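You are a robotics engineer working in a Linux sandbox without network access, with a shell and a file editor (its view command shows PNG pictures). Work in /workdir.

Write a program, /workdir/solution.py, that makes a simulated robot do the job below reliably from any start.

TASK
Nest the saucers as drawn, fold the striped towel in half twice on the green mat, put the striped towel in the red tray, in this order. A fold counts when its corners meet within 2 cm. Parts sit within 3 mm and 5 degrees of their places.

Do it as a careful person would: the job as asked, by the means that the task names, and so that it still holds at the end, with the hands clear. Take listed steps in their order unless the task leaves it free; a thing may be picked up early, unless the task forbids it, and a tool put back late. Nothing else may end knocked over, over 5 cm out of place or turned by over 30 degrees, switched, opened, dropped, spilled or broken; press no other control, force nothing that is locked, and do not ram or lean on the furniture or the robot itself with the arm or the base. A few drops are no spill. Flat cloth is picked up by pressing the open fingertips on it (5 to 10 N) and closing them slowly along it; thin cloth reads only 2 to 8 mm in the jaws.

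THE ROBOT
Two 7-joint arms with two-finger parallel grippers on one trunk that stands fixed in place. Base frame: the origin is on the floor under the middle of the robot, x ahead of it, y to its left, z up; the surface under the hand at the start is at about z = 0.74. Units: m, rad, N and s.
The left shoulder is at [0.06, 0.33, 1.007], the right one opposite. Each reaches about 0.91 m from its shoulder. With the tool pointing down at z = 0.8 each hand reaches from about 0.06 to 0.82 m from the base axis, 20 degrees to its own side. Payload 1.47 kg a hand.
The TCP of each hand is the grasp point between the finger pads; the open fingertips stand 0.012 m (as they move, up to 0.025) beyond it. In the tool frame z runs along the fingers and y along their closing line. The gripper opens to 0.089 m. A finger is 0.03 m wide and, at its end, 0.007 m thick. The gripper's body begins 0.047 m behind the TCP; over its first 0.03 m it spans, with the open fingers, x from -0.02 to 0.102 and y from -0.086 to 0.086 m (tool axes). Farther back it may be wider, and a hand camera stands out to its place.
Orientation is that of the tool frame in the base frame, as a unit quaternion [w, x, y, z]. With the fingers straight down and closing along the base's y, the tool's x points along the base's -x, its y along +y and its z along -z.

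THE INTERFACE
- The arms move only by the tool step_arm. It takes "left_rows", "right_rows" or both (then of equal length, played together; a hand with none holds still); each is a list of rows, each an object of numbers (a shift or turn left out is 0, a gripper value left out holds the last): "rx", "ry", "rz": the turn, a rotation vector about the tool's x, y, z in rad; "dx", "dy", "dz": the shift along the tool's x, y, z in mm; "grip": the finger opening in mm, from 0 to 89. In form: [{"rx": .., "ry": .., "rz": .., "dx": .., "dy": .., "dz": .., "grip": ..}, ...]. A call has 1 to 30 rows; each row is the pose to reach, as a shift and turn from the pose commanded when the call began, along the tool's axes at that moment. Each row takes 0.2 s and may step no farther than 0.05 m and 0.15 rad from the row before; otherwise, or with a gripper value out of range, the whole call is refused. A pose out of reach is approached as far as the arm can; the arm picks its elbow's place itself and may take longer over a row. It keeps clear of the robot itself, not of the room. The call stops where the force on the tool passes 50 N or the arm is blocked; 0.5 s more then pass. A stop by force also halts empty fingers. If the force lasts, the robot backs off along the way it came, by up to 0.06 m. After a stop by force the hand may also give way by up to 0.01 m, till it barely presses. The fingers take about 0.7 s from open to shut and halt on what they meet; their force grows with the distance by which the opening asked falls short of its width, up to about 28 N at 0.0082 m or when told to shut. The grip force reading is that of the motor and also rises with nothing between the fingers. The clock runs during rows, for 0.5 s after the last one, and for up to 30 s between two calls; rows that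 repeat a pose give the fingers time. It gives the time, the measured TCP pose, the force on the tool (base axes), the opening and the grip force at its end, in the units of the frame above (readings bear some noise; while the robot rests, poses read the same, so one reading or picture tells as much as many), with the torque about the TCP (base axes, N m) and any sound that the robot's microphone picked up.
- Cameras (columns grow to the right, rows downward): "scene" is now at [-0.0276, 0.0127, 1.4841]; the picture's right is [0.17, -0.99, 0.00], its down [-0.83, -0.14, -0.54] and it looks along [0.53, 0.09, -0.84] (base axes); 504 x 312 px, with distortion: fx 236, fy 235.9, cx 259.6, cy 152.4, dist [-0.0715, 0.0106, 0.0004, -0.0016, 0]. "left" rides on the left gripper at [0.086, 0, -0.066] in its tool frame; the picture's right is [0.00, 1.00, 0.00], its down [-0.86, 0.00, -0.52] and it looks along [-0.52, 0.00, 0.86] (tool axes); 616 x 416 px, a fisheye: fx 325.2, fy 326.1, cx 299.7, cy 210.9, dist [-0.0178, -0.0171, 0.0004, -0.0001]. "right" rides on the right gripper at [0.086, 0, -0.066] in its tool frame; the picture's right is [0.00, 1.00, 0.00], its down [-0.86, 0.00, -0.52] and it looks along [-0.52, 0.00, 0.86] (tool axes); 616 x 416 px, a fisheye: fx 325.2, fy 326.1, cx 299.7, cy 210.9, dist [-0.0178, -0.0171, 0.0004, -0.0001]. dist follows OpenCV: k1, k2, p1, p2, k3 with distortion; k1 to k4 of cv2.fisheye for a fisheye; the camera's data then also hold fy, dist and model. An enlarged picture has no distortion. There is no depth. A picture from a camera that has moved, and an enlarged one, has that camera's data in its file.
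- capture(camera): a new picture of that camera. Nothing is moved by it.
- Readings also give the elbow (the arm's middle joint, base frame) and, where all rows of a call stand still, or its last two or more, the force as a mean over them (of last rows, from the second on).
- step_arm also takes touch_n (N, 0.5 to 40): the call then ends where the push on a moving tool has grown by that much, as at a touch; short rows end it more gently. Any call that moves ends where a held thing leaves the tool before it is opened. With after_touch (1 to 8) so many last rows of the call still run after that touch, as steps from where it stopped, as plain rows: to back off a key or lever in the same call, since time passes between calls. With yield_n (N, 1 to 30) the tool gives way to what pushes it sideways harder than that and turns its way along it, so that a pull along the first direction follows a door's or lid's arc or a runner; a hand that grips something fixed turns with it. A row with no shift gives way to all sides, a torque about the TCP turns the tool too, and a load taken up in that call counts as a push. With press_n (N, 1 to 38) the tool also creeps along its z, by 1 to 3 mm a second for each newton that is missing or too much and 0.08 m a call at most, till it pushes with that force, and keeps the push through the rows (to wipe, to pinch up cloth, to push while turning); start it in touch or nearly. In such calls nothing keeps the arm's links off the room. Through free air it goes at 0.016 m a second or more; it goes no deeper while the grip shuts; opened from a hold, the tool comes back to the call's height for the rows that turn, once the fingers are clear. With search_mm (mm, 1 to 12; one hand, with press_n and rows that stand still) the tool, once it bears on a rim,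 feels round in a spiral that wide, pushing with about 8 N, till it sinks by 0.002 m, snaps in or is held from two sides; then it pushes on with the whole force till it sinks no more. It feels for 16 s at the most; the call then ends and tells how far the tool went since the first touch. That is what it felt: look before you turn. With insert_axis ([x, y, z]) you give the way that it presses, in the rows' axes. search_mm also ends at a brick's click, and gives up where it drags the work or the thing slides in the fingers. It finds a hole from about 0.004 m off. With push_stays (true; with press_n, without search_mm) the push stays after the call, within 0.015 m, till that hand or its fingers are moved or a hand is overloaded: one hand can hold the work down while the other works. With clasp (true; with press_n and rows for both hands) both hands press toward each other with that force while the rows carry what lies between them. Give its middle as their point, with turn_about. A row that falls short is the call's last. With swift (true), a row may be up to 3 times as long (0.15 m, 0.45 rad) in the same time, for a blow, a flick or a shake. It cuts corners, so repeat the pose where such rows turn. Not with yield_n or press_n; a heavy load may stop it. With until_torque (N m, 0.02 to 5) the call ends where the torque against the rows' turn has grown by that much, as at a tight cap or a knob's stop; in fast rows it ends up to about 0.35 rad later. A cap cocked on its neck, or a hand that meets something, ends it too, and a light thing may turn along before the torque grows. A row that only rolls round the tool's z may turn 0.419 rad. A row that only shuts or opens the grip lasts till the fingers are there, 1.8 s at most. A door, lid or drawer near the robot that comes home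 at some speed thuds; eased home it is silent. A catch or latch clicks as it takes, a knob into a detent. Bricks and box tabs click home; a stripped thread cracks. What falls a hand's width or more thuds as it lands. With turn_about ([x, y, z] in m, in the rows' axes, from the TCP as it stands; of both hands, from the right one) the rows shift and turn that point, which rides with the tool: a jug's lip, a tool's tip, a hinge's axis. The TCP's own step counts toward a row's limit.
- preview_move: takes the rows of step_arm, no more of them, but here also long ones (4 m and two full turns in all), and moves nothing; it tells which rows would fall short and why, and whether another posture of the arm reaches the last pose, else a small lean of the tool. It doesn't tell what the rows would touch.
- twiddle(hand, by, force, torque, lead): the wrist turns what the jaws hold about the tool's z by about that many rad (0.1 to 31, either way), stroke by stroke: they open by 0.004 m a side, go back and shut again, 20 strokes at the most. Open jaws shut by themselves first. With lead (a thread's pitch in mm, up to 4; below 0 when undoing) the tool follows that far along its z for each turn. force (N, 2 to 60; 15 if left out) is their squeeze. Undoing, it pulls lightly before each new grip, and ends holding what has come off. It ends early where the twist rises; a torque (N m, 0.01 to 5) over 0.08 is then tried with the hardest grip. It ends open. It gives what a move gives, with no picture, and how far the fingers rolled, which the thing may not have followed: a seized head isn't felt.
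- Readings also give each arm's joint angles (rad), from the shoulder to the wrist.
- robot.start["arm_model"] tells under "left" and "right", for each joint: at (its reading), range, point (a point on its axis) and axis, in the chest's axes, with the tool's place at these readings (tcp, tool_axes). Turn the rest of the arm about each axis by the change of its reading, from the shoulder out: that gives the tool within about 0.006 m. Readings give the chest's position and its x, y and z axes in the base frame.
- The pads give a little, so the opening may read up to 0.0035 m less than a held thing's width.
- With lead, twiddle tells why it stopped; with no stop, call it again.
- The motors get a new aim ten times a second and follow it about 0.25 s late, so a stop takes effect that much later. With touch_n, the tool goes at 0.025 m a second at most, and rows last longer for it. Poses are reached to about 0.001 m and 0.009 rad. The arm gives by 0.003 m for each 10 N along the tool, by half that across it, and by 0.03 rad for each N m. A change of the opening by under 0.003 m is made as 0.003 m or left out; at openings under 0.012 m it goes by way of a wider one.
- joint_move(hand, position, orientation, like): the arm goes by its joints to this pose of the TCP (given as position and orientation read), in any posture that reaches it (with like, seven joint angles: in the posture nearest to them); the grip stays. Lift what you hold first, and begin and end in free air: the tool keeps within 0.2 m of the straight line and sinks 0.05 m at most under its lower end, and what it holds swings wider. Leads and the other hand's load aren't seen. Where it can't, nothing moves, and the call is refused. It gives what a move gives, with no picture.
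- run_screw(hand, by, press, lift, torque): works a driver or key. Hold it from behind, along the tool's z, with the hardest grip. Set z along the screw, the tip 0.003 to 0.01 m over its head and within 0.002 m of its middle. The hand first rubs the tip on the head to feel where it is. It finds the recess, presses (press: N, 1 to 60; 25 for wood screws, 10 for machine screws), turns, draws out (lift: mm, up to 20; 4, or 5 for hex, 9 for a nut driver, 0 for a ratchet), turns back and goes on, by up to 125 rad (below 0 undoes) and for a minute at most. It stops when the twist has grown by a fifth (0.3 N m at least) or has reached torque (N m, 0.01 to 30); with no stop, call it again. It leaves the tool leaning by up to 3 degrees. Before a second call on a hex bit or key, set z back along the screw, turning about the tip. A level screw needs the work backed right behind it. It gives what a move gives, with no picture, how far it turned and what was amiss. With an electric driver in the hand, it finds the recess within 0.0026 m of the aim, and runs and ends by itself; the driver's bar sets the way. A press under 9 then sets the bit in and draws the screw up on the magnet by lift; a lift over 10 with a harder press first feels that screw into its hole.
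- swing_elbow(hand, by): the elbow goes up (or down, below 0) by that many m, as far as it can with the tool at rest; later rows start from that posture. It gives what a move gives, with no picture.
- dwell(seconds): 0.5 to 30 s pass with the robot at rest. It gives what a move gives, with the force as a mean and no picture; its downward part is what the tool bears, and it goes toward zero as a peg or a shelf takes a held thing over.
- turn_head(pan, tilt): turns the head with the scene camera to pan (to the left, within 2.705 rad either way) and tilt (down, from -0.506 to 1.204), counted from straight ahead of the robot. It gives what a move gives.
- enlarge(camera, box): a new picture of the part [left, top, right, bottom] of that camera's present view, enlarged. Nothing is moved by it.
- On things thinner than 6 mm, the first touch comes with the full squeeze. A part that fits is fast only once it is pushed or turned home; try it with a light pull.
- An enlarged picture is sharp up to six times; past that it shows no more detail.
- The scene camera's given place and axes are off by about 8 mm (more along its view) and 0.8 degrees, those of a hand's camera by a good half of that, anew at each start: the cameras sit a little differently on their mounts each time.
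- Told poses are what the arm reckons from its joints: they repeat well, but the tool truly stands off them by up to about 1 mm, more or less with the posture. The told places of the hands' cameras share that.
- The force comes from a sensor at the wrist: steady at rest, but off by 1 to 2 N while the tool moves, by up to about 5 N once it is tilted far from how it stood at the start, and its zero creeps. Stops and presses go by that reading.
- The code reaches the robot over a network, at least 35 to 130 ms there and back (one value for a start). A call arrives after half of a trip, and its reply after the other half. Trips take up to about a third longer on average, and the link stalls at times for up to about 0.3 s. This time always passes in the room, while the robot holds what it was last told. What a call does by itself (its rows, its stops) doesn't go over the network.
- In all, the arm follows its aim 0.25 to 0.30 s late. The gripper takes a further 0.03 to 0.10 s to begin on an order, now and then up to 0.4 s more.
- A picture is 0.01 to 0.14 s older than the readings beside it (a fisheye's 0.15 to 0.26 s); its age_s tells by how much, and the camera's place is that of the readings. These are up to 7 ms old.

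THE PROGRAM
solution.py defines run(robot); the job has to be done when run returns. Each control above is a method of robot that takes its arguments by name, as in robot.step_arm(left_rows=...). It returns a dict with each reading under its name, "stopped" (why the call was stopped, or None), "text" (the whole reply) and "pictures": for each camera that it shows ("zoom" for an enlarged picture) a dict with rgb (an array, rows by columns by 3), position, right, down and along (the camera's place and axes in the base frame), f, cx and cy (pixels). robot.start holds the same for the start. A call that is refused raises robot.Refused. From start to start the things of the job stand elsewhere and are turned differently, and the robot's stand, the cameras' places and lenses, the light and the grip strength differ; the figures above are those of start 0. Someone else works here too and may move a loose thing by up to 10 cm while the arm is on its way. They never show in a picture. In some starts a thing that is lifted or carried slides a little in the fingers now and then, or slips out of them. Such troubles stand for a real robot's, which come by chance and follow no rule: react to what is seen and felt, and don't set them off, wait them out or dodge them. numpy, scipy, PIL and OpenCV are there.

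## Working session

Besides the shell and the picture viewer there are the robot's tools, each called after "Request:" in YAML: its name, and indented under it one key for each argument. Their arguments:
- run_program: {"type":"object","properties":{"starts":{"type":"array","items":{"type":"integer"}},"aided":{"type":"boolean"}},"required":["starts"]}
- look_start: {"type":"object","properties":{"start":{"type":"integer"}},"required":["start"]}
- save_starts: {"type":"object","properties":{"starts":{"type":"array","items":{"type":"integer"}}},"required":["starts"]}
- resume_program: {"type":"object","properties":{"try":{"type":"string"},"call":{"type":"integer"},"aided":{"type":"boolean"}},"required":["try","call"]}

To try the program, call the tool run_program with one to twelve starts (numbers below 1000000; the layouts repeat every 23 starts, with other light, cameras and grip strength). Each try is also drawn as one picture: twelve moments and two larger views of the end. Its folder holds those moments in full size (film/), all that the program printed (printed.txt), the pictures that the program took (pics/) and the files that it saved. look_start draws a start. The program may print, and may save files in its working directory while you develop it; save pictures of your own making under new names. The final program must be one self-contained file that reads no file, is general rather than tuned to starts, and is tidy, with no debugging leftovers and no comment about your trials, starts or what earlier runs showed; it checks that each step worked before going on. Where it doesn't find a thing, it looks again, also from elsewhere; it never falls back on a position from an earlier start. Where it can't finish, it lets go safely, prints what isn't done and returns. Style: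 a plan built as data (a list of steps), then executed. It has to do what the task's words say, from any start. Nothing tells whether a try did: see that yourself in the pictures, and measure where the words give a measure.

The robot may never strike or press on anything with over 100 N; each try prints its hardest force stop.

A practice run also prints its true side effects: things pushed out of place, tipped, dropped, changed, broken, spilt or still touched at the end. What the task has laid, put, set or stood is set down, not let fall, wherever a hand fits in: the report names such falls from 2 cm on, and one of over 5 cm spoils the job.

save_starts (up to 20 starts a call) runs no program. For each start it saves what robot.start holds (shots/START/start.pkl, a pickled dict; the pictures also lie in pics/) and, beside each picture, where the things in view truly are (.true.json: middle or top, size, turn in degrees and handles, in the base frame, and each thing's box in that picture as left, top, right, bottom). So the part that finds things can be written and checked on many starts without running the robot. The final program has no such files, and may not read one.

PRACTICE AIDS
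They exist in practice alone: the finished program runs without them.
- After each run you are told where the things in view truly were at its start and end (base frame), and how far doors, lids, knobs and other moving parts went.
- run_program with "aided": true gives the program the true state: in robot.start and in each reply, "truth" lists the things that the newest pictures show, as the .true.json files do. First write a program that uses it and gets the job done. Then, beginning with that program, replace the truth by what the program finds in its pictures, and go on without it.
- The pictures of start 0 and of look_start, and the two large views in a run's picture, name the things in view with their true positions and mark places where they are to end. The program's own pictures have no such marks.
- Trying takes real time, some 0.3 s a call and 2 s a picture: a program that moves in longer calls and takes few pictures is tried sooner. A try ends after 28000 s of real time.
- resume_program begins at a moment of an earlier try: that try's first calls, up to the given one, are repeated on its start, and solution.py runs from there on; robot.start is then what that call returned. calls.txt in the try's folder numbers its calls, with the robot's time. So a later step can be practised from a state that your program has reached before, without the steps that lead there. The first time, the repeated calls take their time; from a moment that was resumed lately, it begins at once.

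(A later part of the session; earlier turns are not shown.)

View /workdir/v_a.png

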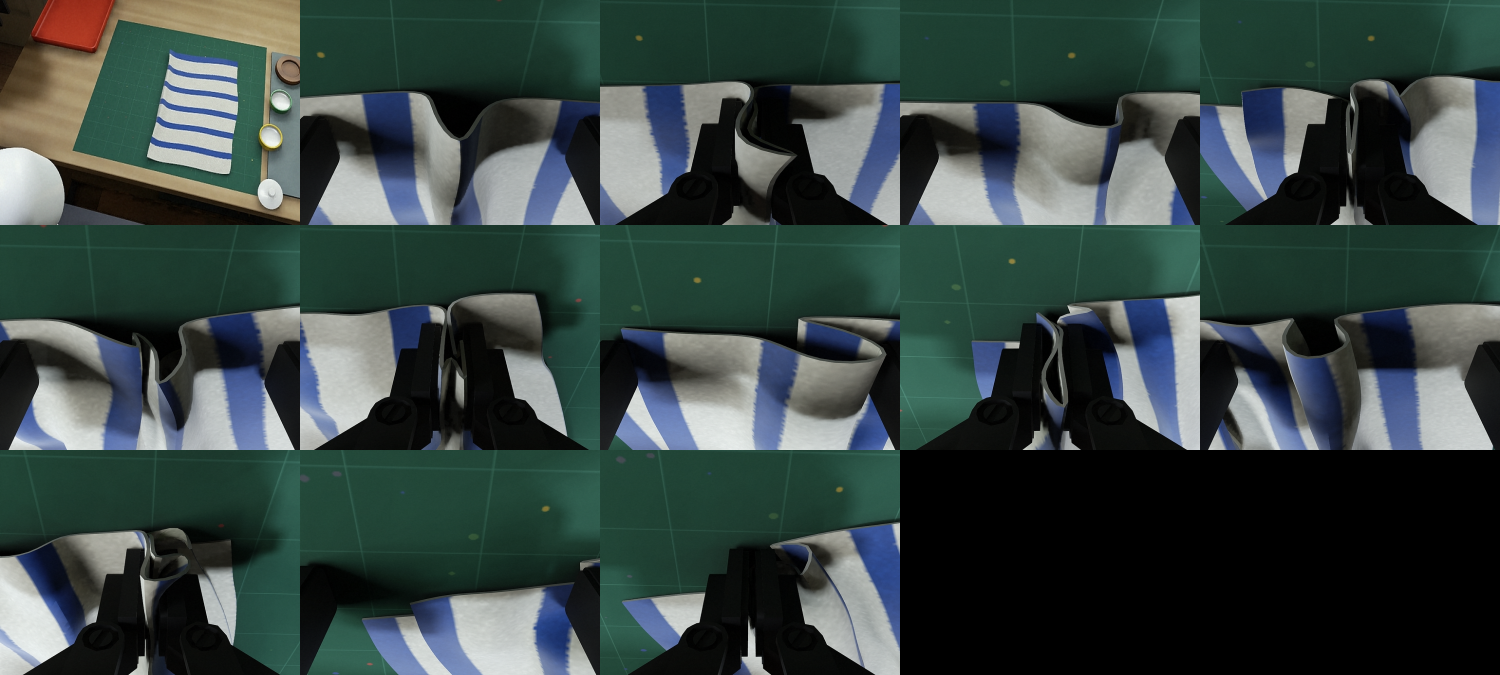

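```bash
cd /workdir && ls && ls src dev && wc -l src/*.py dev/q.py dev/r0.py && cat b.sh lg.sh
```

```text
__pycache__
b.sh
dev
ed.py
gs.py
hz.py
hz2.py
last.sh
lg.sh
mont.py
pics
runs
sheet.py
shots
show.sh
sl.sh
solution.py
src
ss.py
st.py
start0
v.sh
v_a.png
v_b.png
dev:
cam.py
e1.py
e10.py
e11.py
e12.py
e13.py
e14.py
e15.py
e16.py
e17.py
e18.py
e19.py
e2.py
e20.py
e21.py
e22.py
e23.py
e24.py
e25.py
e26.py
e27.py
e28.py
e3.py
e30.py
e31.py
e32.py
e33.py
e34.py
e35.py
e36.py
e37.py
e38.py
e39.py
e4.py
e40.py
e41.py
e42.py
e43.py
e44.py
e45.py
e46.py
e47.py
e48.py
e5.py
e6.py
e7.py
e8.py
e9.py
lay.py
m10.txt
m16.txt
m2.txt
m24.txt
m7.txt
old_fold.py
p1.py
p2.py
p3.py
p4.py
p5.py
p6.py
p7.py
q.py
r0.py
rs.py
s1.py
sh1.py
t_bias.py
t_cand.py
tv.py
x0.py
x1.py
z_log.py

src:
a_head.py
b_arms.py
c_view.py
d_mat.py
e_round.py
f_towel.py
g_job.py
h_nest.py
i_fold.py
j_plan.py
   58 src/a_head.py
  185 src/b_arms.py
   72 src/c_view.py
  144 src/d_mat.py
  145 src/e_round.py
   91 src/f_towel.py
   40 src/g_job.py
  250 src/h_nest.py
  226 src/i_fold.py
   41 src/j_plan.py
   69 dev/q.py
   26 dev/r0.py
 1347 total
cd /workdir; (cat src/*.py dev/z_log.py; for f in $2; do cat dev/$f.py; done; echo "DEV=dict($1)") > solution.py; python3 -m py_compile solution.py && python3 -m pyflakes solution.py 2>/dev/null | head
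for d in $(ls -d runs/* | tail -${1:-1}); do echo "== $d"; grep -vE "^  [0-9]" $d/log.txt | grep -E "${2:-.}" | cut -c1-240 | tr -s ' '; done
```

```bash
cd /workdir && cat src/a_head.py src/b_arms.py src/c_view.py
```

```text
"""Nest the saucers, fold the striped towel twice on the green mat, and put it in the red tray.

Lengths are in metres and angles in radians; finger gaps are in millimetres, as the robot takes them.
"""
from collections import namedtuple

import cv2
import numpy as np
from scipy.optimize import least_squares
from scipy.spatial.transform import Rotation

PI = np.pi
X, Y, Z = np.eye(3)
HANDS = ("left", "right")

TABLE = 0.740
BOARD = TABLE + 0.006
MAT_SIZE = np.array([0.40, 0.48])
TRAY_SIZE = np.array([0.21, 0.27])
TRAY_RIM = TABLE + 0.025
TOWEL_DEPTH, TOWEL_WIDTH = 0.30, 0.42


class Trouble(Exception):
    """A step did not go as it should."""


def level(vector):
    """The horizontal unit vector along a vector."""
    flat = np.array([vector[0], vector[1], 0.0])
    return flat / np.linalg.norm(flat)


def leftward(vector):
    return np.cross(Z, vector)


def heading(vector):
    return np.arctan2(vector[1], vector[0])


def along(angle):
    return np.array([np.cos(angle), np.sin(angle), 0.0])


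def at(point, height):
    return np.array([point[0], point[1], height])


def apart(a, b):
    """The horizontal distance between two points."""
    return float(np.hypot(a[0] - b[0], a[1] - b[1]))


def unit(vectors):
    return vectors / np.linalg.norm(vectors, axis=-1, keepdims=True)


# ---------------------------------------------------------------------------------------------- arms

FINGER = 0.024
WRIST_TO_TIPS = 0.271
COMFORTABLE_REACH = 0.695
SHORTEST_REACH = 0.21
SHOULDERS = {"left": np.array([0.06, 0.33, 1.007]), "right": np.array([0.06, -0.33, 1.007])}
SIDE = {"left": 1, "right": -1}
PARKED_JOINTS = [-0.46, -0.3, 0.0, 2.2, 0.0, 1.2, -0.46]


def finger_length(gap):
    """How far the fingertips stand beyond the TCP at this gap."""
    return float(np.interp(gap, [0, 6, 15, 30, 45, 60, 75, 89],
                           [0.0242, 0.0249, 0.0253, 0.0249, 0.0235, 0.0211, 0.0172, 0.0122]))


def tool_axes(yaw, lean):
    """The axes of a tool that points down, is turned by yaw, and whose fingers lean along the vector lean."""
    tilt = Rotation.from_rotvec([lean[1], -lean[0], 0.0])
    return (tilt * Rotation.from_euler("z", yaw)).as_matrix() @ np.diag([-1.0, 1.0, -1.0])


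def lean_of(direction):
    """The lean that points the fingers along this direction."""
    sideways = np.hypot(direction[0], direction[1])
    return direction[:2] / max(sideways, 1e-9) * np.arctan2(sideways, -direction[2])


def facing(hand, camera_side):
    """The yaw, within the wrist's range, that puts the hand's camera on this side of the fingers."""
    yaw = heading(camera_side) - PI
    return yaw + 2 * PI * np.round((2.6 * SIDE[hand] - yaw) / (2 * PI))


def pose(point, yaw, lean=(0.0, 0.0), gap=None):
    """A hand's pose: the point between its fingertips, its yaw and its lean. Wide jaws are shorter: give their gap."""
    shortfall = 0.0 if gap is None else FINGER - finger_length(gap)
    return np.r_[point + tool_axes(yaw, lean)[:, 2] * shortfall, yaw, lean[0], lean[1]]


def shifted(hand_pose, shift):
    return np.r_[hand_pose[:3] + shift, hand_pose[3:]]


def within_reach(hand, hand_pose):
    """The pose, with the fingers leaning outward or inward as much as the arm needs to get there."""
    lean = hand_pose[4:].copy()
    for _ in range(80):
        wrist = hand_pose[:3] - tool_axes(hand_pose[3], lean)[:, 2] * WRIST_TO_TIPS - SHOULDERS[hand]
        if np.linalg.norm(wrist) > COMFORTABLE_REACH:
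            lean += 0.01 * X[:2]
        elif np.hypot(wrist[0], wrist[1]) < SHORTEST_REACH:
            lean -= 0.01 * level(hand_pose[:3] - SHOULDERS[hand])[:2]
        else:
            break
    return np.r_[hand_pose[:4], lean]


def row(start, goal):
    """The row of step_arm that leads from one pose to another."""
    first, last = tool_axes(start[3], start[4:]), tool_axes(goal[3], goal[4:])
    shift = first.T @ (goal[:3] - last[:, 2] * FINGER - start[:3] + first[:, 2] * FINGER)
    turn = Rotation.from_matrix(first.T @ last).as_rotvec()
    return dict(zip(("dx", "dy", "dz", "rx", "ry", "rz"), map(float, np.r_[shift * 1000, turn])))


def in_rows(starts, goals, stride):
    """The way from one pose for each hand to another, in steps that are short enough for a row."""
    change = goals - starts
    turn = np.abs(change[:, 3]) + 1.2 * np.linalg.norm(change[:, 4:], axis=1)
    count = int(max(np.linalg.norm(change[:, :3], axis=1).max() / stride, turn.max() / 0.13)) + 1
    return list(np.linspace(starts, goals, count + 1)[1:])


class Arms:
    """Both arms, moved by poses in the base frame."""

    def __init__(self, robot):
        self.robot = robot
        self.readings = robot.start

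    def pose(self, hand):
        w, x, y, z = self.readings[hand + "_orientation"]
        axes = Rotation.from_quat([x, y, z, w]).as_matrix()
        lean = lean_of(axes[:, 2])
        upright = np.diag([-1.0, 1.0, -1.0]) @ tool_axes(0.0, lean).T @ axes
        point = np.array(self.readings[hand + "_position"]) + axes[:, 2] * FINGER
        return np.r_[point, facing(hand, upright[:, 0]), lean]

    def axes(self, hand):
        now = self.pose(hand)
        return tool_axes(now[3], now[4:])

    def gap(self, hand):
        return self.readings[hand + "_opening"] * 1000

    def holds(self, hand):
        return self.gap(hand) > 0.8 and self.readings[hand + "_finger_force"] > 3

    def step(self, rows, **options):
        """One call of step_arm. Returns why it stopped early, or None."""
        self.readings = self.robot.step_arm(**{hand + "_rows": rows[hand] for hand in rows}, **options)
        return self.readings["stopped"]

    def follow(self, paths, stride=0.04, grip=None, **options):
        """Lead the hands together through lists of poses, a stride a row. Returns why they stopped early, or None."""
        hands = list(paths)
        keys = np.array([[self.pose(hand)] + list(paths[hand]) for hand in hands]).swapaxes(0, 1)
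        track = [keys[0]]
        for a, b in zip(keys[:-1], keys[1:]):
            for goal in in_rows(a, b, stride):
                track += in_rows(track[-1], np.array([within_reach(*pair) for pair in zip(hands, goal)]), stride)
        track = track[1:]
        while track:
            count = min(len(track), 30)
            while np.abs(track[count - 1][:, 3] - track[0][:, 3]).max() > 2.6:
                count -= 1
            part, track = track[:count], track[count:]
            rows = {hand: [row(self.pose(hand), goal[i]) for goal in part] for i, hand in enumerate(hands)}
            if grip is not None:
                rows = {hand: [dict(entry, grip=float(grip)) for entry in rows[hand]] for hand in hands}
            stopped = self.step(rows, **options)
            if stopped:
                return stopped
            for i, hand in enumerate(hands):
                if np.linalg.norm(self.pose(hand)[:3] - part[-1][i, :3]) > 0.012 and "press_n" not in options:
                    raise Trouble(f"the {hand} hand does not get to {np.round(part[-1][i, :3], 2)}")
        return None

    def move(self, goals, stride=0.04, **options):
        return self.follow({hand: [goal] for hand, goal in goals.items()}, stride, **options)

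    def grip(self, hands, gap):
        self.step({hand: [{"grip": float(gap)}] * 2 for hand in hands})

    def settle(self):
        self.readings = self.robot.dwell(seconds=0.5)

    def press(self, hands, force):
        self.step({hand: [{}] * 5 for hand in hands}, press_n=force)

    def rise(self, hands, height, stride=0.025):
        """Go straight up to a height, whatever drops from the fingers on the way."""
        for _ in range(3):
            low = [hand for hand in hands if self.pose(hand)[2] < height - 0.005]
            if not low or not self.move({hand: np.r_[at(self.pose(hand), height), self.pose(hand)[3:]]
                                         for hand in low}, stride):
                return

    def draw_back(self, hands, distance):
        """Draw the fingers back along their own length."""
        self.move({hand: shifted(self.pose(hand), -self.axes(hand)[:, 2] * distance) for hand in hands}, 0.02)

    def parked(self, hand, camera_side=X):
        yaw = np.clip(facing(hand, camera_side) * SIDE[hand], 1.2, 5.0) * SIDE[hand]
        return pose(np.array([0.40, 0.50 * SIDE[hand], 0.98]), yaw)

    def park(self, **camera_sides):
        """Take the hands out of the scene camera's view, and turn those named toward facing as asked."""
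        self.rise(HANDS, TABLE + 0.13)
        goals = {hand: self.parked(hand, camera_sides.get(hand, -along(self.pose(hand)[3]))) for hand in HANDS}
        clear = {hand: shifted(self.pose(hand), Y * SIDE[hand] * 0.14 + Z * 0.04) for hand in HANDS
                 if self.pose(hand)[1] * SIDE[hand] < 0.25}
        if len(clear) == 2:
            self.move(clear)
        goals = {hand: goal for hand, goal in goals.items() if np.abs(goal - self.pose(hand)).max() > 0.02}
        if goals:
            self.move(goals)
        for hand in HANDS:
            if abs(self.readings[hand + "_joint angles"][2]) > 0.3:
                self.take_posture(hand, self.pose(hand))

    def take_posture(self, hand, goal):
        """Go to a parked pose by the joints, with the elbow up and the wrist not wound round."""
        x, y, z, w = Rotation.from_matrix(tool_axes(goal[3], goal[4:])).as_quat()
        like = PARKED_JOINTS[:6] + [PARKED_JOINTS[6] + abs(goal[3]) - PI]
        self.readings = self.robot.joint_move(hand=hand, position=list(goal[:3] + Z * FINGER),
                                              orientation=[w, x, y, z], like=like)

    def unwind(self):
        for hand in HANDS:
            self.take_posture(hand, self.parked(hand))


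# ---------------------------------------------------------------------------------------------- cameras

class View:
    """A picture with its camera's geometry, corrected by the error of the camera's mount."""

    def __init__(self, camera, picture, body, mount=np.zeros(6)):
        self.camera, self.picture, self.body = camera, picture, body
        self.rgb = np.asarray(picture["rgb"], np.float32)
        self.told_axes = np.array([picture["right"], picture["down"], picture["along"]]).T
        self.remount(mount)

    def remount(self, mount):
        """mount: the camera's shift and turn, in the axes of its body."""
        self.position = np.array(self.picture["position"]) + self.body @ mount[:3]
        self.axes = Rotation.from_rotvec(self.body @ mount[3:]).as_matrix() @ self.told_axes
        return self

    def project(self, points):
        local = (np.asarray(points, float) - self.position) @ self.axes
        depth = np.maximum(local[..., 2], 1e-6)
        a, b = local[..., 0] / depth, local[..., 1] / depth
        k = self.picture.get("dist")
        if k is not None and self.picture.get("model") == "fisheye":
            radius = np.hypot(a, b) + 1e-12
            t = np.arctan(radius)
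            scale = t * (1 + k[0] * t ** 2 + k[1] * t ** 4 + k[2] * t ** 6 + k[3] * t ** 8) / radius
            a, b = a * scale, b * scale
        elif k is not None:
            r2 = np.minimum(a * a + b * b, 2.5)
            scale = 1 + k[0] * r2 + k[1] * r2 ** 2 + k[4] * r2 ** 3
            a, b = (a * scale + 2 * k[2] * a * b + k[3] * (r2 + 2 * a * a),
                    b * scale + k[2] * (r2 + 2 * b * b) + 2 * k[3] * a * b)
        focal = self.picture["f"]
        return np.stack([focal * a + self.picture["cx"], self.picture.get("fy", focal) * b + self.picture["cy"]], -1)

    def colours(self, points):
        """The colours at a two-dimensional array of points; black outside the picture."""
        pixels = np.clip(self.project(points), -10, 5000).astype(np.float32)
        return cv2.remap(self.rgb, pixels[..., 0], pixels[..., 1], cv2.INTER_LINEAR)


class Eyes:
    """The cameras, with what has been learnt about their mounts."""

    def __init__(self, robot):
        self.robot = robot
        self.mounts = {camera: np.zeros(6) for camera in ("scene",) + HANDS}
        self.head = None

    def look(self, camera):
        picture = self.robot.capture(camera=camera)["pictures"][camera]
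        body = np.array([picture["right"], picture["down"], picture["along"]]).T
        view = View(camera, picture, body, self.mounts[camera])
        if camera == "scene":
            self.head = view
        return view

    def aim_head(self, point):
        self.robot.turn_head(pan=float(np.clip(heading(point), -1.0, 1.0)),
                             tilt=float(np.clip(np.arctan2(0.74, np.hypot(point[0], point[1]) + 0.03), 0.5, 1.15)))
        return self.look("scene")

    def enlarge(self, centre, half_x, half_y):
        """The scene camera's enlarged picture of a rectangle of the table."""
        corners = [centre + X * i * half_x + Y * j * half_y for i in (-1, 1) for j in (-1, 1)]
        pixels = self.head.remount(self.mounts["scene"]).project(corners)
        size = np.array(self.head.rgb.shape[1::-1])
        box = np.r_[np.clip(pixels.min(0), 0, size - 40), np.clip(pixels.max(0), 40, size)]
        picture = self.robot.enlarge(camera="scene", box=[int(side) for side in box])["pictures"]["zoom"]
        return View("scene", picture, self.head.body, self.mounts["scene"])
```

```bash
cd /workdir && cat src/i_fold.py src/j_plan.py
```

```text
# ---------------------------------------------------------------------------------------------- handling cloth

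def see_towel(job, **camera_sides):
    """Park the hands, facing as asked, and find the towel."""
    job.arms.park(**camera_sides)
    job.towel_view = job.table_view()
    towel = find_towel(job.towel_view, job.mat)
    if towel is None:
        raise Trouble("the towel is not in sight")
    return towel


def press_on_towel(job, poses, gap, force):
    """Set the open fingertips down at these poses and press, unless the towel has been moved meanwhile."""
    arms = job.arms
    low = {}
    for hand, goal in poses.items():
        lean = within_reach(hand, goal)[4:]
        low[hand] = pose(goal[:3] + Z * (0.003 + 0.015 * np.linalg.norm(lean)), goal[3], lean, gap)
    arms.move({hand: shifted(goal, Z * 0.057) for hand, goal in low.items()}, grip=gap)
    arms.move({hand: shifted(goal, Z * 0.027) for hand, goal in low.items()}, 0.02)
    if stripes_have_moved(job.towel_view, job.table_view(), job.mat):
        raise Trouble("the towel has been moved")
    arms.move(low, 0.02)
    arms.press(poses, force)


def closing_gaps(gap):
    return [float(narrower) for narrower in np.arange(gap - 3.1, 11, -3.1)] + [0.0, 0.0]


def check_cloth_held(arms, hands):
    if min(arms.gap(hand) for hand in hands) < 0.8:
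        raise Trouble("the towel is not in the fingers")


def pinch(job, poses, gap, force):
    """Gather a pleat of flat cloth between the fingers."""
    press_on_towel(job, poses, gap, force)
    job.arms.step({hand: [{"grip": narrower} for narrower in closing_gaps(gap)] for hand in poses}, press_n=force)


def bite(job, holds, inward, gap, force, cant, most_lean):
    """Take an edge: one finger holds the cloth down while the other, lower by cant, ploughs in under it.

    holds gives for each hand the place of the inner finger and the yaw."""
    def jaws(place, yaw, opening):
        lean = inward[:2] * min(most_lean, cant * 1000 / (max(opening, 8) + 7))
        across = tool_axes(yaw, lean)[:, 1]
        return pose(place - across * np.sign(across @ inward) * max(opening, 6) / 2000, yaw, lean)

    first = {hand: jaws(place, yaw, gap) for hand, (place, yaw) in holds.items()}
    press_on_towel(job, {hand: np.r_[at(start, TABLE), start[3:]] for hand, start in first.items()}, gap, force)
    job.arms.step({hand: [dict(row(first[hand], jaws(place, yaw, narrower)), grip=narrower)
                          for narrower in closing_gaps(gap)] for hand, (place, yaw) in holds.items()}, press_n=force)


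def shut_firmly(arms, hands):
    """Fingers may halt on cloth with hardly any squeeze; opened a little and shut again, they close fully."""
    arms.settle()
    for _ in range(3):
        weak = [hand for hand in hands if arms.readings[hand + "_finger_force"] < 12]
        if weak:
            arms.step({hand: [{"grip": arms.gap(hand) + 3.1}, {"grip": 0.0}] for hand in weak})


def lift_cloth(arms, hands):
    shut_firmly(arms, hands)
    arms.move({hand: np.r_[at(arms.pose(hand), TABLE + 0.046), arms.pose(hand)[3:]] for hand in hands}, 0.01, grip=0)
    check_cloth_held(arms, hands)


def carry_cloth(arms, paths, stride):
    stopped = arms.follow(paths, stride)
    if stopped:
        raise Trouble(f"carrying the towel was stopped: {stopped}")
    check_cloth_held(arms, paths)


def carry_stages(arms, stages, stride):
    carry_cloth(arms, {hand: [stage[hand] for stage in stages] for hand in stages[0]}, stride)


# ---------------------------------------------------------------------------------------------- folding

def folding_place(mat):
    """Where the open towel lies wholly on the mat and best within reach of both hands."""
    return np.array([min(max(mat.centre[0] - 0.045, 0.45), mat.centre[0] + 0.04),
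                     np.clip(0.0, mat.centre[1] - 0.025, mat.centre[1] + 0.025), TABLE])


def lies_ready(towel, mat):
    """Whether the towel lies open, smooth and square at the folding place."""
    return (towel.misfit(TOWEL_DEPTH, TOWEL_WIDTH) < 0.007 and towel.left[1] > np.cos(0.07)
            and apart(towel.centre, folding_place(mat)) < 0.025)


def drag_in(job, towel):
    """Drag the towel onto the mat by the middle of its right edge."""
    arms = job.arms
    ahead = level(towel.far_right - towel.near_right)
    start = towel.far_right - ahead * TOWEL_DEPTH / 2 + leftward(ahead) * 0.03
    end = folding_place(job.mat) - Y * (TOWEL_WIDTH / 2 - 0.03)
    press_on_towel(job, {"right": pose(start + Z * 0.002, facing("right", leftward(ahead)))}, 89, 6)
    height = arms.pose("right")[2]
    for point in (start + (end - start) * [1, 0.55, 0], end):
        arms.move({"right": pose(at(point, height), facing("right", Y))}, 0.02, press_n=6)


def pull_edge(job, corners, outward, reach):
    """Press near two corners, and draw them taut to lie square, this far from the folding place."""
    arms = job.arms
    left = level(corners["left"] - corners["right"])
    inward = leftward(left) * (outward @ X)
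    press_on_towel(job, {hand: pose(corners[hand] + inward * 0.025 - left * SIDE[hand] * 0.035 + Z * 0.002,
                                    facing(hand, -left * SIDE[hand])) for hand in HANDS}, 20, 5)
    middle = folding_place(job.mat) + outward * (reach - 0.025)
    spare = max(0.0, (middle - (corners["left"] + corners["right"]) / 2) @ outward + 0.025)
    for short in (spare / 2, 0.0):
        arms.move({hand: pose(at(middle - outward * short + Y * SIDE[hand] * (TOWEL_WIDTH / 2 - 0.034),
                                 arms.pose(hand)[2]), facing(hand, -Y * SIDE[hand])) for hand in HANDS},
                  0.012, press_n=5)


def spread(job):
    """Bring the towel to the folding place, and draw it smooth by its far and its near corners."""
    towel = see_towel(job, left=-Y, right=Y)
    if towel.centre[1] - folding_place(job.mat)[1] > 0.06:
        drag_in(job, towel)
        towel = see_towel(job, left=-Y, right=Y)
    if not lies_ready(towel, job.mat):
        pull_edge(job, {"left": towel.far_left, "right": towel.far_right}, X, TOWEL_DEPTH / 2 + 0.035)
        towel = see_towel(job, left=-Y, right=Y)
        pull_edge(job, {"left": towel.near_left, "right": towel.near_right}, -X, TOWEL_DEPTH / 2)
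        if not lies_ready(see_towel(job, left=-X, right=X), job.mat):
            raise Trouble("the towel does not lie smooth on the mat")


def fold_across(job):
    """Lift the towel by its middle line till the halves hang together, and lay it down with the spine to the left."""
    arms = job.arms
    towel = see_towel(job, left=-X, right=X)
    ahead = -leftward(towel.left)
    far = (towel.far_left + towel.far_right) / 2 - ahead * 0.022
    near = (towel.near_left + towel.near_right) / 2 + ahead * 0.022
    pinch(job, {"right": pose(far + Z * 0.002, facing("right", ahead)),
                "left": pose(near + Z * 0.002, facing("left", -ahead))}, 44, 6)
    lift_cloth(arms, HANDS)
    dev_lifted(job)

    def line(y, height, lean):
        return {hand: pose(np.array([folding_place(job.mat)[0] + sign * apart(far, near) / 2, y, TABLE + height]),
                           facing(hand, X * sign), (0.0, -lean)) for hand, sign in (("right", 1), ("left", -1))}

    touchdown = max(min(-0.09, job.mat.centre[1] - 0.025), job.stack.centre[1] + 0.13)
    raised = {hand: np.r_[at(arms.pose(hand), TABLE + 0.15), arms.pose(hand)[3], 0.0, 0.0] for hand in HANDS}
    carry_stages(arms, [raised, line((towel.centre[1] + touchdown) / 2, 0.222, 0.0), line(touchdown, 0.222, 0.0)], 0.015)
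    carry_stages(arms, [line(touchdown + 0.01, 0.205, 0.0), line(touchdown + 0.21, 0.008, 0.3)], 0.012)
    arms.grip(HANDS, 25)
    arms.draw_back(HANDS, 0.07)
    if see_towel(job, left=Y, right=-Y).misfit(TOWEL_DEPTH, TOWEL_WIDTH / 2) > 0.03:
        raise Trouble("the first fold does not lie right")


def fold_ahead(job):
    """Lift both layers by their middle line, and lay them down with the new spine to the near side."""
    arms = job.arms
    towel = see_towel(job, left=Y, right=-Y)
    ahead = towel.ahead
    left = leftward(ahead)
    holds = {"left": (towel.far_left + towel.near_left) / 2 - left * 0.025,
             "right": (towel.far_right + towel.near_right) / 2 + left * 0.02}

    def line(forward, height, lean):
        return {hand: pose(holds[hand] + ahead * forward + Z * height, facing(hand, left * SIDE[hand]), ahead * lean)
                for hand in HANDS}

    pinch(job, line(0.0, 0.002, 0.0), 86, 8)
    lift_cloth(arms, HANDS)
    dev_lifted(job)
    carry_stages(arms, [line(0.0, 0.1, 0.0), line(0.04, 0.132, 0.0), line(0.09, 0.132, 0.0)], 0.015)
    carry_stages(arms, [line(0.08, 0.107, 0.0), line(-0.047, 0.012, 0.6)], 0.012)
    arms.grip(HANDS, 20)
    arms.draw_back(HANDS, 0.07)
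    if see_towel(job, left=X).misfit(TOWEL_DEPTH / 2, TOWEL_WIDTH / 2) > 0.035:
        raise Trouble("the second fold does not lie right")


def see_tray(job):
    tray = find_tray(job.eyes.enlarge(at(job.mat.point(0.2, 0.375), TRAY_RIM), 0.27, 0.25))
    if tray is None:
        raise Trouble("the red tray is not in sight")
    return tray


def towing_path(head, tail, way):
    """Points and headings of a thing that is drawn by its head along a way."""
    length, steps = apart(head, tail), []
    for goal in way:
        for head in np.linspace(head, goal, int(apart(head, goal) / 0.015) + 2)[1:]:
            steps.append((head, level(head - tail)))
            tail = head - steps[-1][1] * length
    return steps


def stow(job):
    """Draw the folded towel by its spine, like a sled, over the tray's near wall and lengthwise into the tray."""
    arms = job.arms
    towel = see_towel(job, left=X)
    tray = see_tray(job)
    side = level(towel.far_left - towel.near_left)
    forward = leftward(side)
    spine = (towel.far_left + towel.near_left) / 2
    bite(job, {"left": (spine - forward * 0.024, facing("left", side))}, -forward, 40, 9, 0.005, 0.18)
    lift_cloth(arms, ["left"])
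    head = at(arms.pose("left"), TABLE)
    way = [tray.point(-0.29, -0.05), tray.point(-0.22, 0.04), tray.point(-0.1, 0.03), tray.point(0.07, 0.0)]
    path = [pose(at(point, TABLE + 0.07), facing("left", -leftward(forward)), -forward * 0.2)
            for point, forward in towing_path(head, head - forward * 0.14, way)]
    last = pose(at(tray.point(0.10, 0.0), TABLE + 0.025), path[-1][3], path[-1][4:] * 2)
    carry_cloth(arms, {"left": path + [last]}, 0.02)
    arms.grip(["left"], 22)
    arms.draw_back(["left"], 0.08)
    arms.park()


# ---------------------------------------------------------------------------------------------- the plan

Step = namedtuple("Step", "title action arguments tries")

PLAN = [
    Step("survey the table", survey, (), 3),
    *[Step(f"nest the {name} part", nest, (name,), 5) for name in NESTING_ORDER],
    Step("spread the towel on the mat", spread, (), 3),
    Step("fold the towel once", fold_across, (), 1),
    Step("fold the towel again", fold_ahead, (), 1),
    Step("put the towel in the tray", stow, (), 1),
]


def let_go(job):
    """Set down whatever is held, open the hands and take them clear."""
    arms = job.arms
    try:
        for hand in HANDS:
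            if arms.holds(hand):
                arms.move({hand: np.r_[at(arms.pose(hand), TABLE), arms.pose(hand)[3:]]}, 0.01, touch_n=4)
                arms.grip([hand], min(arms.gap(hand) + 20, 89))
        arms.park()
    except (Trouble, arms.robot.Refused):
        arms.unwind()


def run(robot):
    job = Job(robot)
    for number, step in enumerate(PLAN):
        for _ in range(step.tries):
            try:
                step.action(job, *step.arguments)
                break
            except (Trouble, robot.Refused) as trouble:
                print(f"{step.title}: {trouble}")
                let_go(job)
        else:
            print("Not done:", "; ".join(later.title for later in PLAN[number:]))
            return
    print("Done.")
```

```bash
cd /workdir && cat dev/q.py dev/r0.py dev/z_log.py; cat dev/m2.txt
```

```text
def D(k,v): return DEV.get(k,v)
def st(a,hs=HANDS): return ' '.join('%.1f/%.0f'%(a.gap(h),a.readings[h+'_finger_force']) for h in hs)
def pairs(job,tag,turn=0.0):
    job.eyes.robot.capture(camera='scene'); t=T['striped towel']; c0=np.array(t['own_corners']); c=c0@Rotation.from_euler('z',turn).as_matrix(); d=np.linalg.norm(c[:,None]-c[None],axis=2).max()*1000
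    print('P',tag,'F',mm(c[3]-c[0]),'N',mm(c[2]-c[1]),*(('NR-FR',mm(c[2]-c[3]),'max %.0f'%d) if d<150 else ()),'top %.0f'%((t['top_z']-TABLE)*1000)); return c0
def lies_ready(towel, mat):
    return (towel.misfit(TOWEL_DEPTH+0.002, TOWEL_WIDTH) < 0.01 and towel.left[1] > np.cos(0.07) and apart(towel.centre, folding_place(mat)) < 0.025)
def fold_across(job):
    arms = job.arms
    towel = see_towel(job, left=-X, right=X)
    ahead = -leftward(towel.left)
    far = (towel.far_left + towel.far_right) / 2 - ahead * 0.022 - towel.left*D('bf',0.005)
    near = (towel.near_left + towel.near_right) / 2 + ahead * 0.022 - towel.left*D('bn',0.005)
    pinch(job, {"right": pose(far + Z * 0.002, facing("right", ahead)), "left": pose(near + Z * 0.002, facing("left", -ahead))}, 44, 6)
    lift_cloth(arms, HANDS); g=st(arms)
    def line(y, height, lean):
        return {hand: pose(np.array([folding_place(job.mat)[0] + sign * apart(far, near) / 2, y, TABLE + height]),
                           facing(hand, X * sign), (0.0, -lean)) for hand, sign in (("right", 1), ("left", -1))}
    touchdown = max(min(-0.09, job.mat.centre[1] - 0.025), job.stack.centre[1] + 0.13)
    raised = {hand: np.r_[at(arms.pose(hand), TABLE + 0.15), arms.pose(hand)[3], 0.0, 0.0] for hand in HANDS}
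    carry_stages(arms, [raised, line((towel.centre[1] + touchdown) / 2, 0.222, 0.0), line(touchdown, 0.222, 0.0)], 0.015)
    carry_stages(arms, [line(touchdown + 0.01, 0.205, 0.0), line(touchdown + 0.21, 0.008, 0.3)], 0.012)
    arms.grip(HANDS, 25)
    if D('sweep',0):
        pairs(job,'laid'); arms.follow({h:[s[h] for s in (line(touchdown+0.22,D('sz',0.008),0.0),line(touchdown+0.21+D('sweep',0),D('sz',0.008),0.0))] for h in HANDS},0.006)
    arms.draw_back(HANDS, 0.07); pairs(job,'fold1 '+g)
    if see_towel(job, left=Y, right=-Y).misfit(TOWEL_DEPTH, TOWEL_WIDTH / 2) > 0.03:
        raise Trouble("the first fold does not lie right")
def fold_ahead(job):
    a=job.arms; t=see_towel(job,left=Y,right=-Y)
    ahead=t.ahead; left=leftward(ahead); G=D('G',[(44,24),(86,0)]); L=0.15-sum(x-y for x,y in G)/2000; F=D('F',8)
    holds={"left":(t.far_left+t.near_left)/2-left*D('pi',0.025)+ahead*D('bl',0.0),"right":(t.far_right+t.near_right)/2+left*D('po',0.02)+ahead*D('br',0.0)}
    def line(f,h,lean,gap=None): return {k:pose(holds[k]+ahead*f+Z*h,facing(k,left*SIDE[k]),ahead*lean,gap) for k in HANDS}
    for i,(g,to) in enumerate(G):
        if i==0: press_on_towel(job,line(0,0.002,0),g,F)
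        else:
            a.move(line(0,0.010,0)); a.grip(HANDS,g); a.move(line(0,0.005,0,g)); a.press(HANDS,F)
        a.step({h:[{'grip':x} for x in closing_gaps(g) if x>=to] for h in HANDS},press_n=F)
        if to and D('v',0): pairs(job,'tent')
    s=st(a); lift_cloth(a,HANDS); pairs(job,'lifted '+s+' > '+st(a))
    x0=max(job.mat.centre[0]-0.17,0.36)-t.centre[0]
    carry_stages(a,[line(0,0.09,0),line(x0/2,L+0.03,0),line(x0,L+0.03,0)],0.015)
    carry_stages(a,[line(x0+0.01,L,0),line(x0+0.03+L,0.012,-D('lean',0.6))],0.012)
    a.grip(HANDS,20); a.draw_back(HANDS,0.07); pairs(job,'fold2',PI)
    if see_towel(job, left=-Y).misfit(TOWEL_DEPTH / 2, TOWEL_WIDTH / 2) > 0.035:
        raise Trouble("the second fold does not lie right")
def zoom(job,h='right'):
    if D('v',0): job.arms.settle(); p=job.eyes.robot.enlarge(camera=h,box=[170,170,430,365])['pictures']['zoom']; STRIP.append(np.asarray(p['rgb']))
def stow(job):
    arms=job.arms; towel=see_towel(job,left=-Y); tray=see_tray(job)
    side=level(towel.far_left-towel.far_right); forward=-leftward(side); d=D('d',0.028)
    spine=(towel.far_left+towel.far_right)/2
    bite(job,{"left":(spine-forward*d,facing("left",-leftward(forward)))},-forward,d*1000+15,9,D('cant',0.005),0.18); zoom(job,'left')
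    lift_cloth(arms,["left"]); g=st(arms,['left']); zoom(job,'left')
    if D('v',0): pairs(job,'lifted',PI)
    head=at(arms.pose("left"),TABLE); H=D('H',0.05); end=tray.point(0,D('ey',0.06))
    way=[head+forward*0.02,tray.point(0,-0.29),tray.point(0,0.03)]
    path=[pose(at(p,TABLE+H),facing("left",-leftward(f)),-f*0.2) for p,f in towing_path(head,head-forward*0.075,way)]
    last=pose(at(end,TABLE+0.025),path[-1][3],path[-1][4:]*2)
    for part in np.array_split(np.array(path+[last]),4 if D('v',0) else 1):
        carry_cloth(arms,{"left":list(part)},0.02)
        if D('v',0): pairs(job,'tow',PI+part[-1][3]-path[0][3]); shot(job,arms.pose('left')[:3]-[0.02,0.04,0],0.17,0.2)
    arms.grip(["left"],22); arms.draw_back(["left"],0.08); arms.park(); pairs(job,'tray '+g,-PI/2)
    if D('v',0): shot(job,tray.centre,0.15,0.15)
PLAN[-3:]=[s._replace(action=f) for s,f in zip(PLAN[-3:],(fold_across,fold_ahead,stow))]
def main(job):
    try:
        for f in (fold_across,fold_ahead,stow)[D('a',0):D('b',3)]: f(job)
    except Trouble as t: print('P',t)
def resumed(robot):
    spy=Spy(robot); job=Job(spy); LAST['job']=job
    job.mat=Rectangle(np.array(DEV['mat']),DEV['ang'],MAT_SIZE); job.eyes.mounts={k:np.array(v) for k,v in DEV['mounts'].items()}
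    _fake(job); job.arms.settle(); job.eyes.look('scene'); return job
def corners(job,tag=None):
    job.eyes.robot.capture(camera='scene'); c=np.array(T['striped towel']['own_corners'])
    if tag: print('W',tag,'FR-FL',mm(c[3]-c[0]),'NR-NL',mm(c[2]-c[1]),'FL',mm(c[0]-job.mat.centre),'NL',mm(c[1]-job.mat.centre))
    return c
def run(robot):
    try: main(resumed(robot))
    except Exception: print('CRASH',[l.strip() for l in traceback.format_exc().splitlines() if "solution.py" in l][-3:],traceback.format_exc().splitlines()[-1])
    if STRIP: cv2.imwrite('strip.png',np.vstack([cv2.resize(i.astype(np.uint8),(300,225),interpolation=cv2.INTER_AREA) for i in STRIP])[...,::-1])
def four(job,tag):
    job.eyes.robot.capture(camera='scene'); t=T['striped towel']; c=np.array(t['own_corners'])
    print('W',tag,'FL',mm((c[0]-job.mat.centre)[:2]),'FR',mm(c[3]-c[0]),'NR',mm(c[2]-c[0]),'NL',mm(c[1]-c[0]),'max %.0f'%(1000*np.linalg.norm(c[:,None]-c[None],axis=2).max()),'top %.0f'%((t['top_z']-TABLE)*1000)); return c
def shot(job,centre,hx=0.13,hy=0.17):
    STRIP.append(job.eyes.enlarge(at(centre,TABLE),hx,hy).rgb)
def st(a,hs=HANDS): return ' '.join('%.1f/%.0f'%(a.gap(h),a.readings[h+'_finger_force']) for h in hs)
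def blind(job):
    global stripes_have_moved
    stripes_have_moved=lambda *a:False; job.table_view=lambda:None
def zoom(job,h='right'):
    job.arms.settle(); p=job.eyes.robot.enlarge(camera=h,box=[170,170,430,365])['pictures']['zoom']; STRIP.append(np.asarray(p['rgb']))
def pairs(job,tag,turn=0.0):
    job.eyes.robot.capture(camera='scene'); t=T['striped towel']; c0=np.array(t['own_corners']); c=c0@Rotation.from_euler('z',turn).as_matrix(); d=np.linalg.norm(c[:,None]-c[None],axis=2).max()*1000
    print('W',tag,'F',mm(c[3]-c[0]),'N',mm(c[2]-c[1]),'NR-FR',mm(c[2]-c[3]),'max %.0f'%d if d<100 else '','top %.0f'%((t['top_z']-TABLE)*1000)); return c0

# ======== development only
import builtins, json, traceback, time as _time
np.set_printoptions(precision=1,suppress=True,linewidth=220)
_LOG=open('log.txt','w'); _TR=open('truth.jsonl','w')
def print(*a): builtins.print(*a,file=_LOG,flush=True)
T={}; LAST={}; STRIP=[]
class Spy:
    def __init__(s,r):
        s.r=r; s.start=r.start; s.Refused=r.Refused; s.n=0; s.see(r.start)
    def see(s,r):
        for t in r.get('truth',[]): T[t['name']]=t
        if 'time' in r: LAST['time']=r['time']
    def __getattr__(s,name):
        f=getattr(s.r,name)
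        def g(**k):
            s.n+=1; r=f(**k); s.see(r); LAST['n']=s.n
            if r.get('truth') and name in('capture','enlarge'): builtins.print(json.dumps({'n':s.n,'truth':r['truth']}),file=_TR,flush=True)
            if name in('step_arm','joint_move'):
                std=('time','left_','right_','chest','head pan','left joints allow','right joints allow','stops so far','stopped in')
                for h in HANDS:
                    if h+'_rows' in k or k.get('hand')==h: print(f"  {s.n} t{r['time']:.1f}",h,r[h+'_position'],'F',r[h+'_ft_force'],'op',r[h+'_opening'],r[h+'_finger_force'],'j',[r[h+'_joint angles'][q] for q in (2,6)],(r['stopped'] or '')[:60])
                for l in r['text'].split('\n'):
                    if not l.startswith(std): print('    #',s.n,l[:200])
            return r
        return g
def tname(n): return {'lid':'saucer lid','stand':'saucer stand'}.get(n,n+' mixing saucer')
def mm(v): return str(np.round(np.array(v)*1000).astype(int).tolist()).replace(' ','')
def wrap(name,after):
    f=globals()[name]
    def g(*a,**k):
        r=f(*a,**k)
        try: after(r,*a,**k)
        except Exception: print('logfail',traceback.format_exc())
        return r
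    globals()[name]=g
def _fr(r,view,name,*a,**k):
    t=T.get(tname(name))
    if r is None: print('R',LAST['n'],name,'NONE'); return
    s=f"R {LAST['n']} {name} sup {r.support:.2f} tilt {np.degrees(np.arccos(r.axis[2])):.1f}"
    if t: s+=f"/{t['tilt']} err {(r.centre-r.axis*(shape_of(name).rim-t['size'][2]/2)-t['centre'])*1000}"
    print(s)
wrap('find_round',_fr)
_seat=seat
def seat(job,name,nb):
    a=job.arms; mv=a.move; pr=a.press; H=[]
    global holding; h0=holding
    def holding(*x): H.append(h0(*x)); return H[-1]
    def move(g,*x,**k):
        r=mv(g,*x,**k)
        if 'touch_n' in k: print('R touch',bool(r),(a.pose('right')-H[-1])[:3]*1000)
        return r
    def press(*x): pr(*x); print('R pressed',(a.pose('right')-H[-1])[:3]*1000)
    a.move=move; a.press=press
    try: return _seat(job,name,nb)
    finally: a.move=mv; a.press=pr; holding=h0
def dev_released(job,name):
    s=fit_round(job.hand_view(),shape_of(name),home_of(job,name)); t=T.get(tname(name)); st=T.get('saucer stand')
    print('R released',name,'sup %.2f'%s.support,'A-home(tool)',(s.centre-home_of(job,name))@job.arms.axes('right')*1000,np.degrees(s.axis[:2]),mm(np.array(t['centre'])-st['centre']) if t else '',mm(st['centre'][:2]) if st else '')
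def dev_lifted(job):
    a=job.arms; job.eyes.robot.capture(camera='scene'); t=T.get('striped towel'); s='W lifted '+' '.join('%.1f/%.0f'%(a.gap(h),a.readings[h+'_finger_force']) for h in HANDS)
    if t: m=(a.pose('left')+a.pose('right'))[:3]/2; s+=' '+''.join(mm((np.array(q)-m)[:2]) for q in t['own_corners'])
    print(s)
wrap('see_held',lambda r,job,name,v:print('R',LAST['n'],'held',r[0]*1000,np.degrees(r[1][:2])))
def _tw(r,job,**k):
    t=T.get('striped towel'); o=folding_place(job.mat); s=f"W {LAST['n']} at {mm((r.centre-o)[:2])} rot {np.degrees(heading(r.left))-90:.0f} edges "+mm([apart(r[i],r[(i+1)%4]) for i in range(4)])
    if t:
        c=np.array(t['own_corners']); d=np.linalg.norm(c[:,None]-c[None],axis=2)*1000
        if d[0,3]>100: s+=' true '+mm([d[i,(i+1)%4]/1000 for i in range(4)])
        elif d[0,1]>100: s+=' F'+mm((c[3]-c[0])[:2])+' N'+mm((c[2]-c[1])[:2])
        else: s+=' FR'+mm(c[3]-c[0])+' NR'+mm(c[2]-c[0])+' NL'+mm(c[1]-c[0])+' max %.0f'%d.max()
    key=np.array(r[:4])
    if 'key' not in LAST or np.abs(key-LAST['key']).max()>0.004: print(s); STRIP.append(job.towel_view.rgb)
    LAST['key']=key
wrap('see_towel',_tw)
def _cal(r,views,mat):
    t=T.get('green mat'); print('C mat',mm(r[0].centre[:2]),(r[0].centre-t['top'])[:2]*1000 if t else '',{k:np.r_[v[:3]*1000,np.degrees(v[3:])] for k,v in r[1].items()})
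wrap('calibrate',_cal)
def snap(job,centre=None,h=0.17):
    v=job.eyes.enlarge(job.mat.point(0,0) if centre is None else centre,h,h*1.25); STRIP.append(v.rgb)
_run=run
def _fake(job): job.stack=Sighting(at(job.mat.point(0.13,-0.307),0.834),Z,1)
def dev_plan():
    if DEV.get('only')=='towel': PLAN[1:7]=[Step('fake',_fake,(),1)]
    if DEV.get('only')=='nest': PLAN[7:]=[]
def run(robot):
    spy=Spy(robot)
    dev_plan()
    for i,st in enumerate(PLAN):
        def act(job,*a,_f=st.action,_t=st.title):
            LAST['job']=job; print('STEP',spy.n,_t,'t=%.0f'%LAST['time']); return _f(job,*a)
        PLAN[i]=st._replace(action=act)
    try: _run(spy)
    except Exception: print('CRASH',[l.strip() for l in traceback.format_exc().splitlines() if "solution.py" in l][-3:],traceback.format_exc().splitlines()[-1])
    job=LAST['job']
    try:
        if DEV.get('only')!='towel':
            snap(job,job.mat.point(0.1,-0.3)); st=T.get('saucer stand')
            if st: print('STACK',mm((np.array(st['centre'])-job.mat.point(0.13,-0.3075))[:2]),[mm(np.array(T[tname(n)]['centre'])-st['centre'])+str(T[tname(n)]['tilt']) for n in NESTING_ORDER])
        snap(job,job.mat.point(0.2,0.375)); t=T.get('striped towel') if DEV.get('only')!='nest' else None
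        if t:
            c=np.array(t['own_corners']); R=np.array([[0,-1,0],[1,0,0],[0,0,1]]); print('END max',round(1000*np.linalg.norm(c[:,None]-c[None],axis=2).max()),'FR'+mm(R@(c[3]-c[0])),'NR'+mm(R@(c[2]-c[0])),'NL'+mm(R@(c[1]-c[0])),'outline',''.join(mm(np.array(q)-job.mat.point(0.2,0.375)) for q in t['corners']))
        if DEV.get('leaflet'): job.eyes.aim_head(job.mat.point(0.45,0.2)); STRIP.append(job.eyes.enlarge(at(job.mat.point(0.42,0.14),0.87),0.14,0.22).rgb)
        ims=[cv2.resize((255*(i/255.)**0.7).astype(np.uint8),(200,150),interpolation=cv2.INTER_AREA) for i in STRIP]
        cv2.imwrite('strip.png',np.vstack(ims)[...,::-1])
    except Exception: print('endfail',traceback.format_exc())
mat=[0.4737, 0.0993, 0.74],ang=0.0047,mounts={'right': [0.00034, -0.00352, -0.00654, -0.00823, -0.00176, -0.00823], 'scene': [0.00201, 0.00222, -0.02546, -0.01219, -0.0031, -0.0008], 'left': [0.0, 0.0, 0.0, 0.0, 0.0, 0.0]}
```

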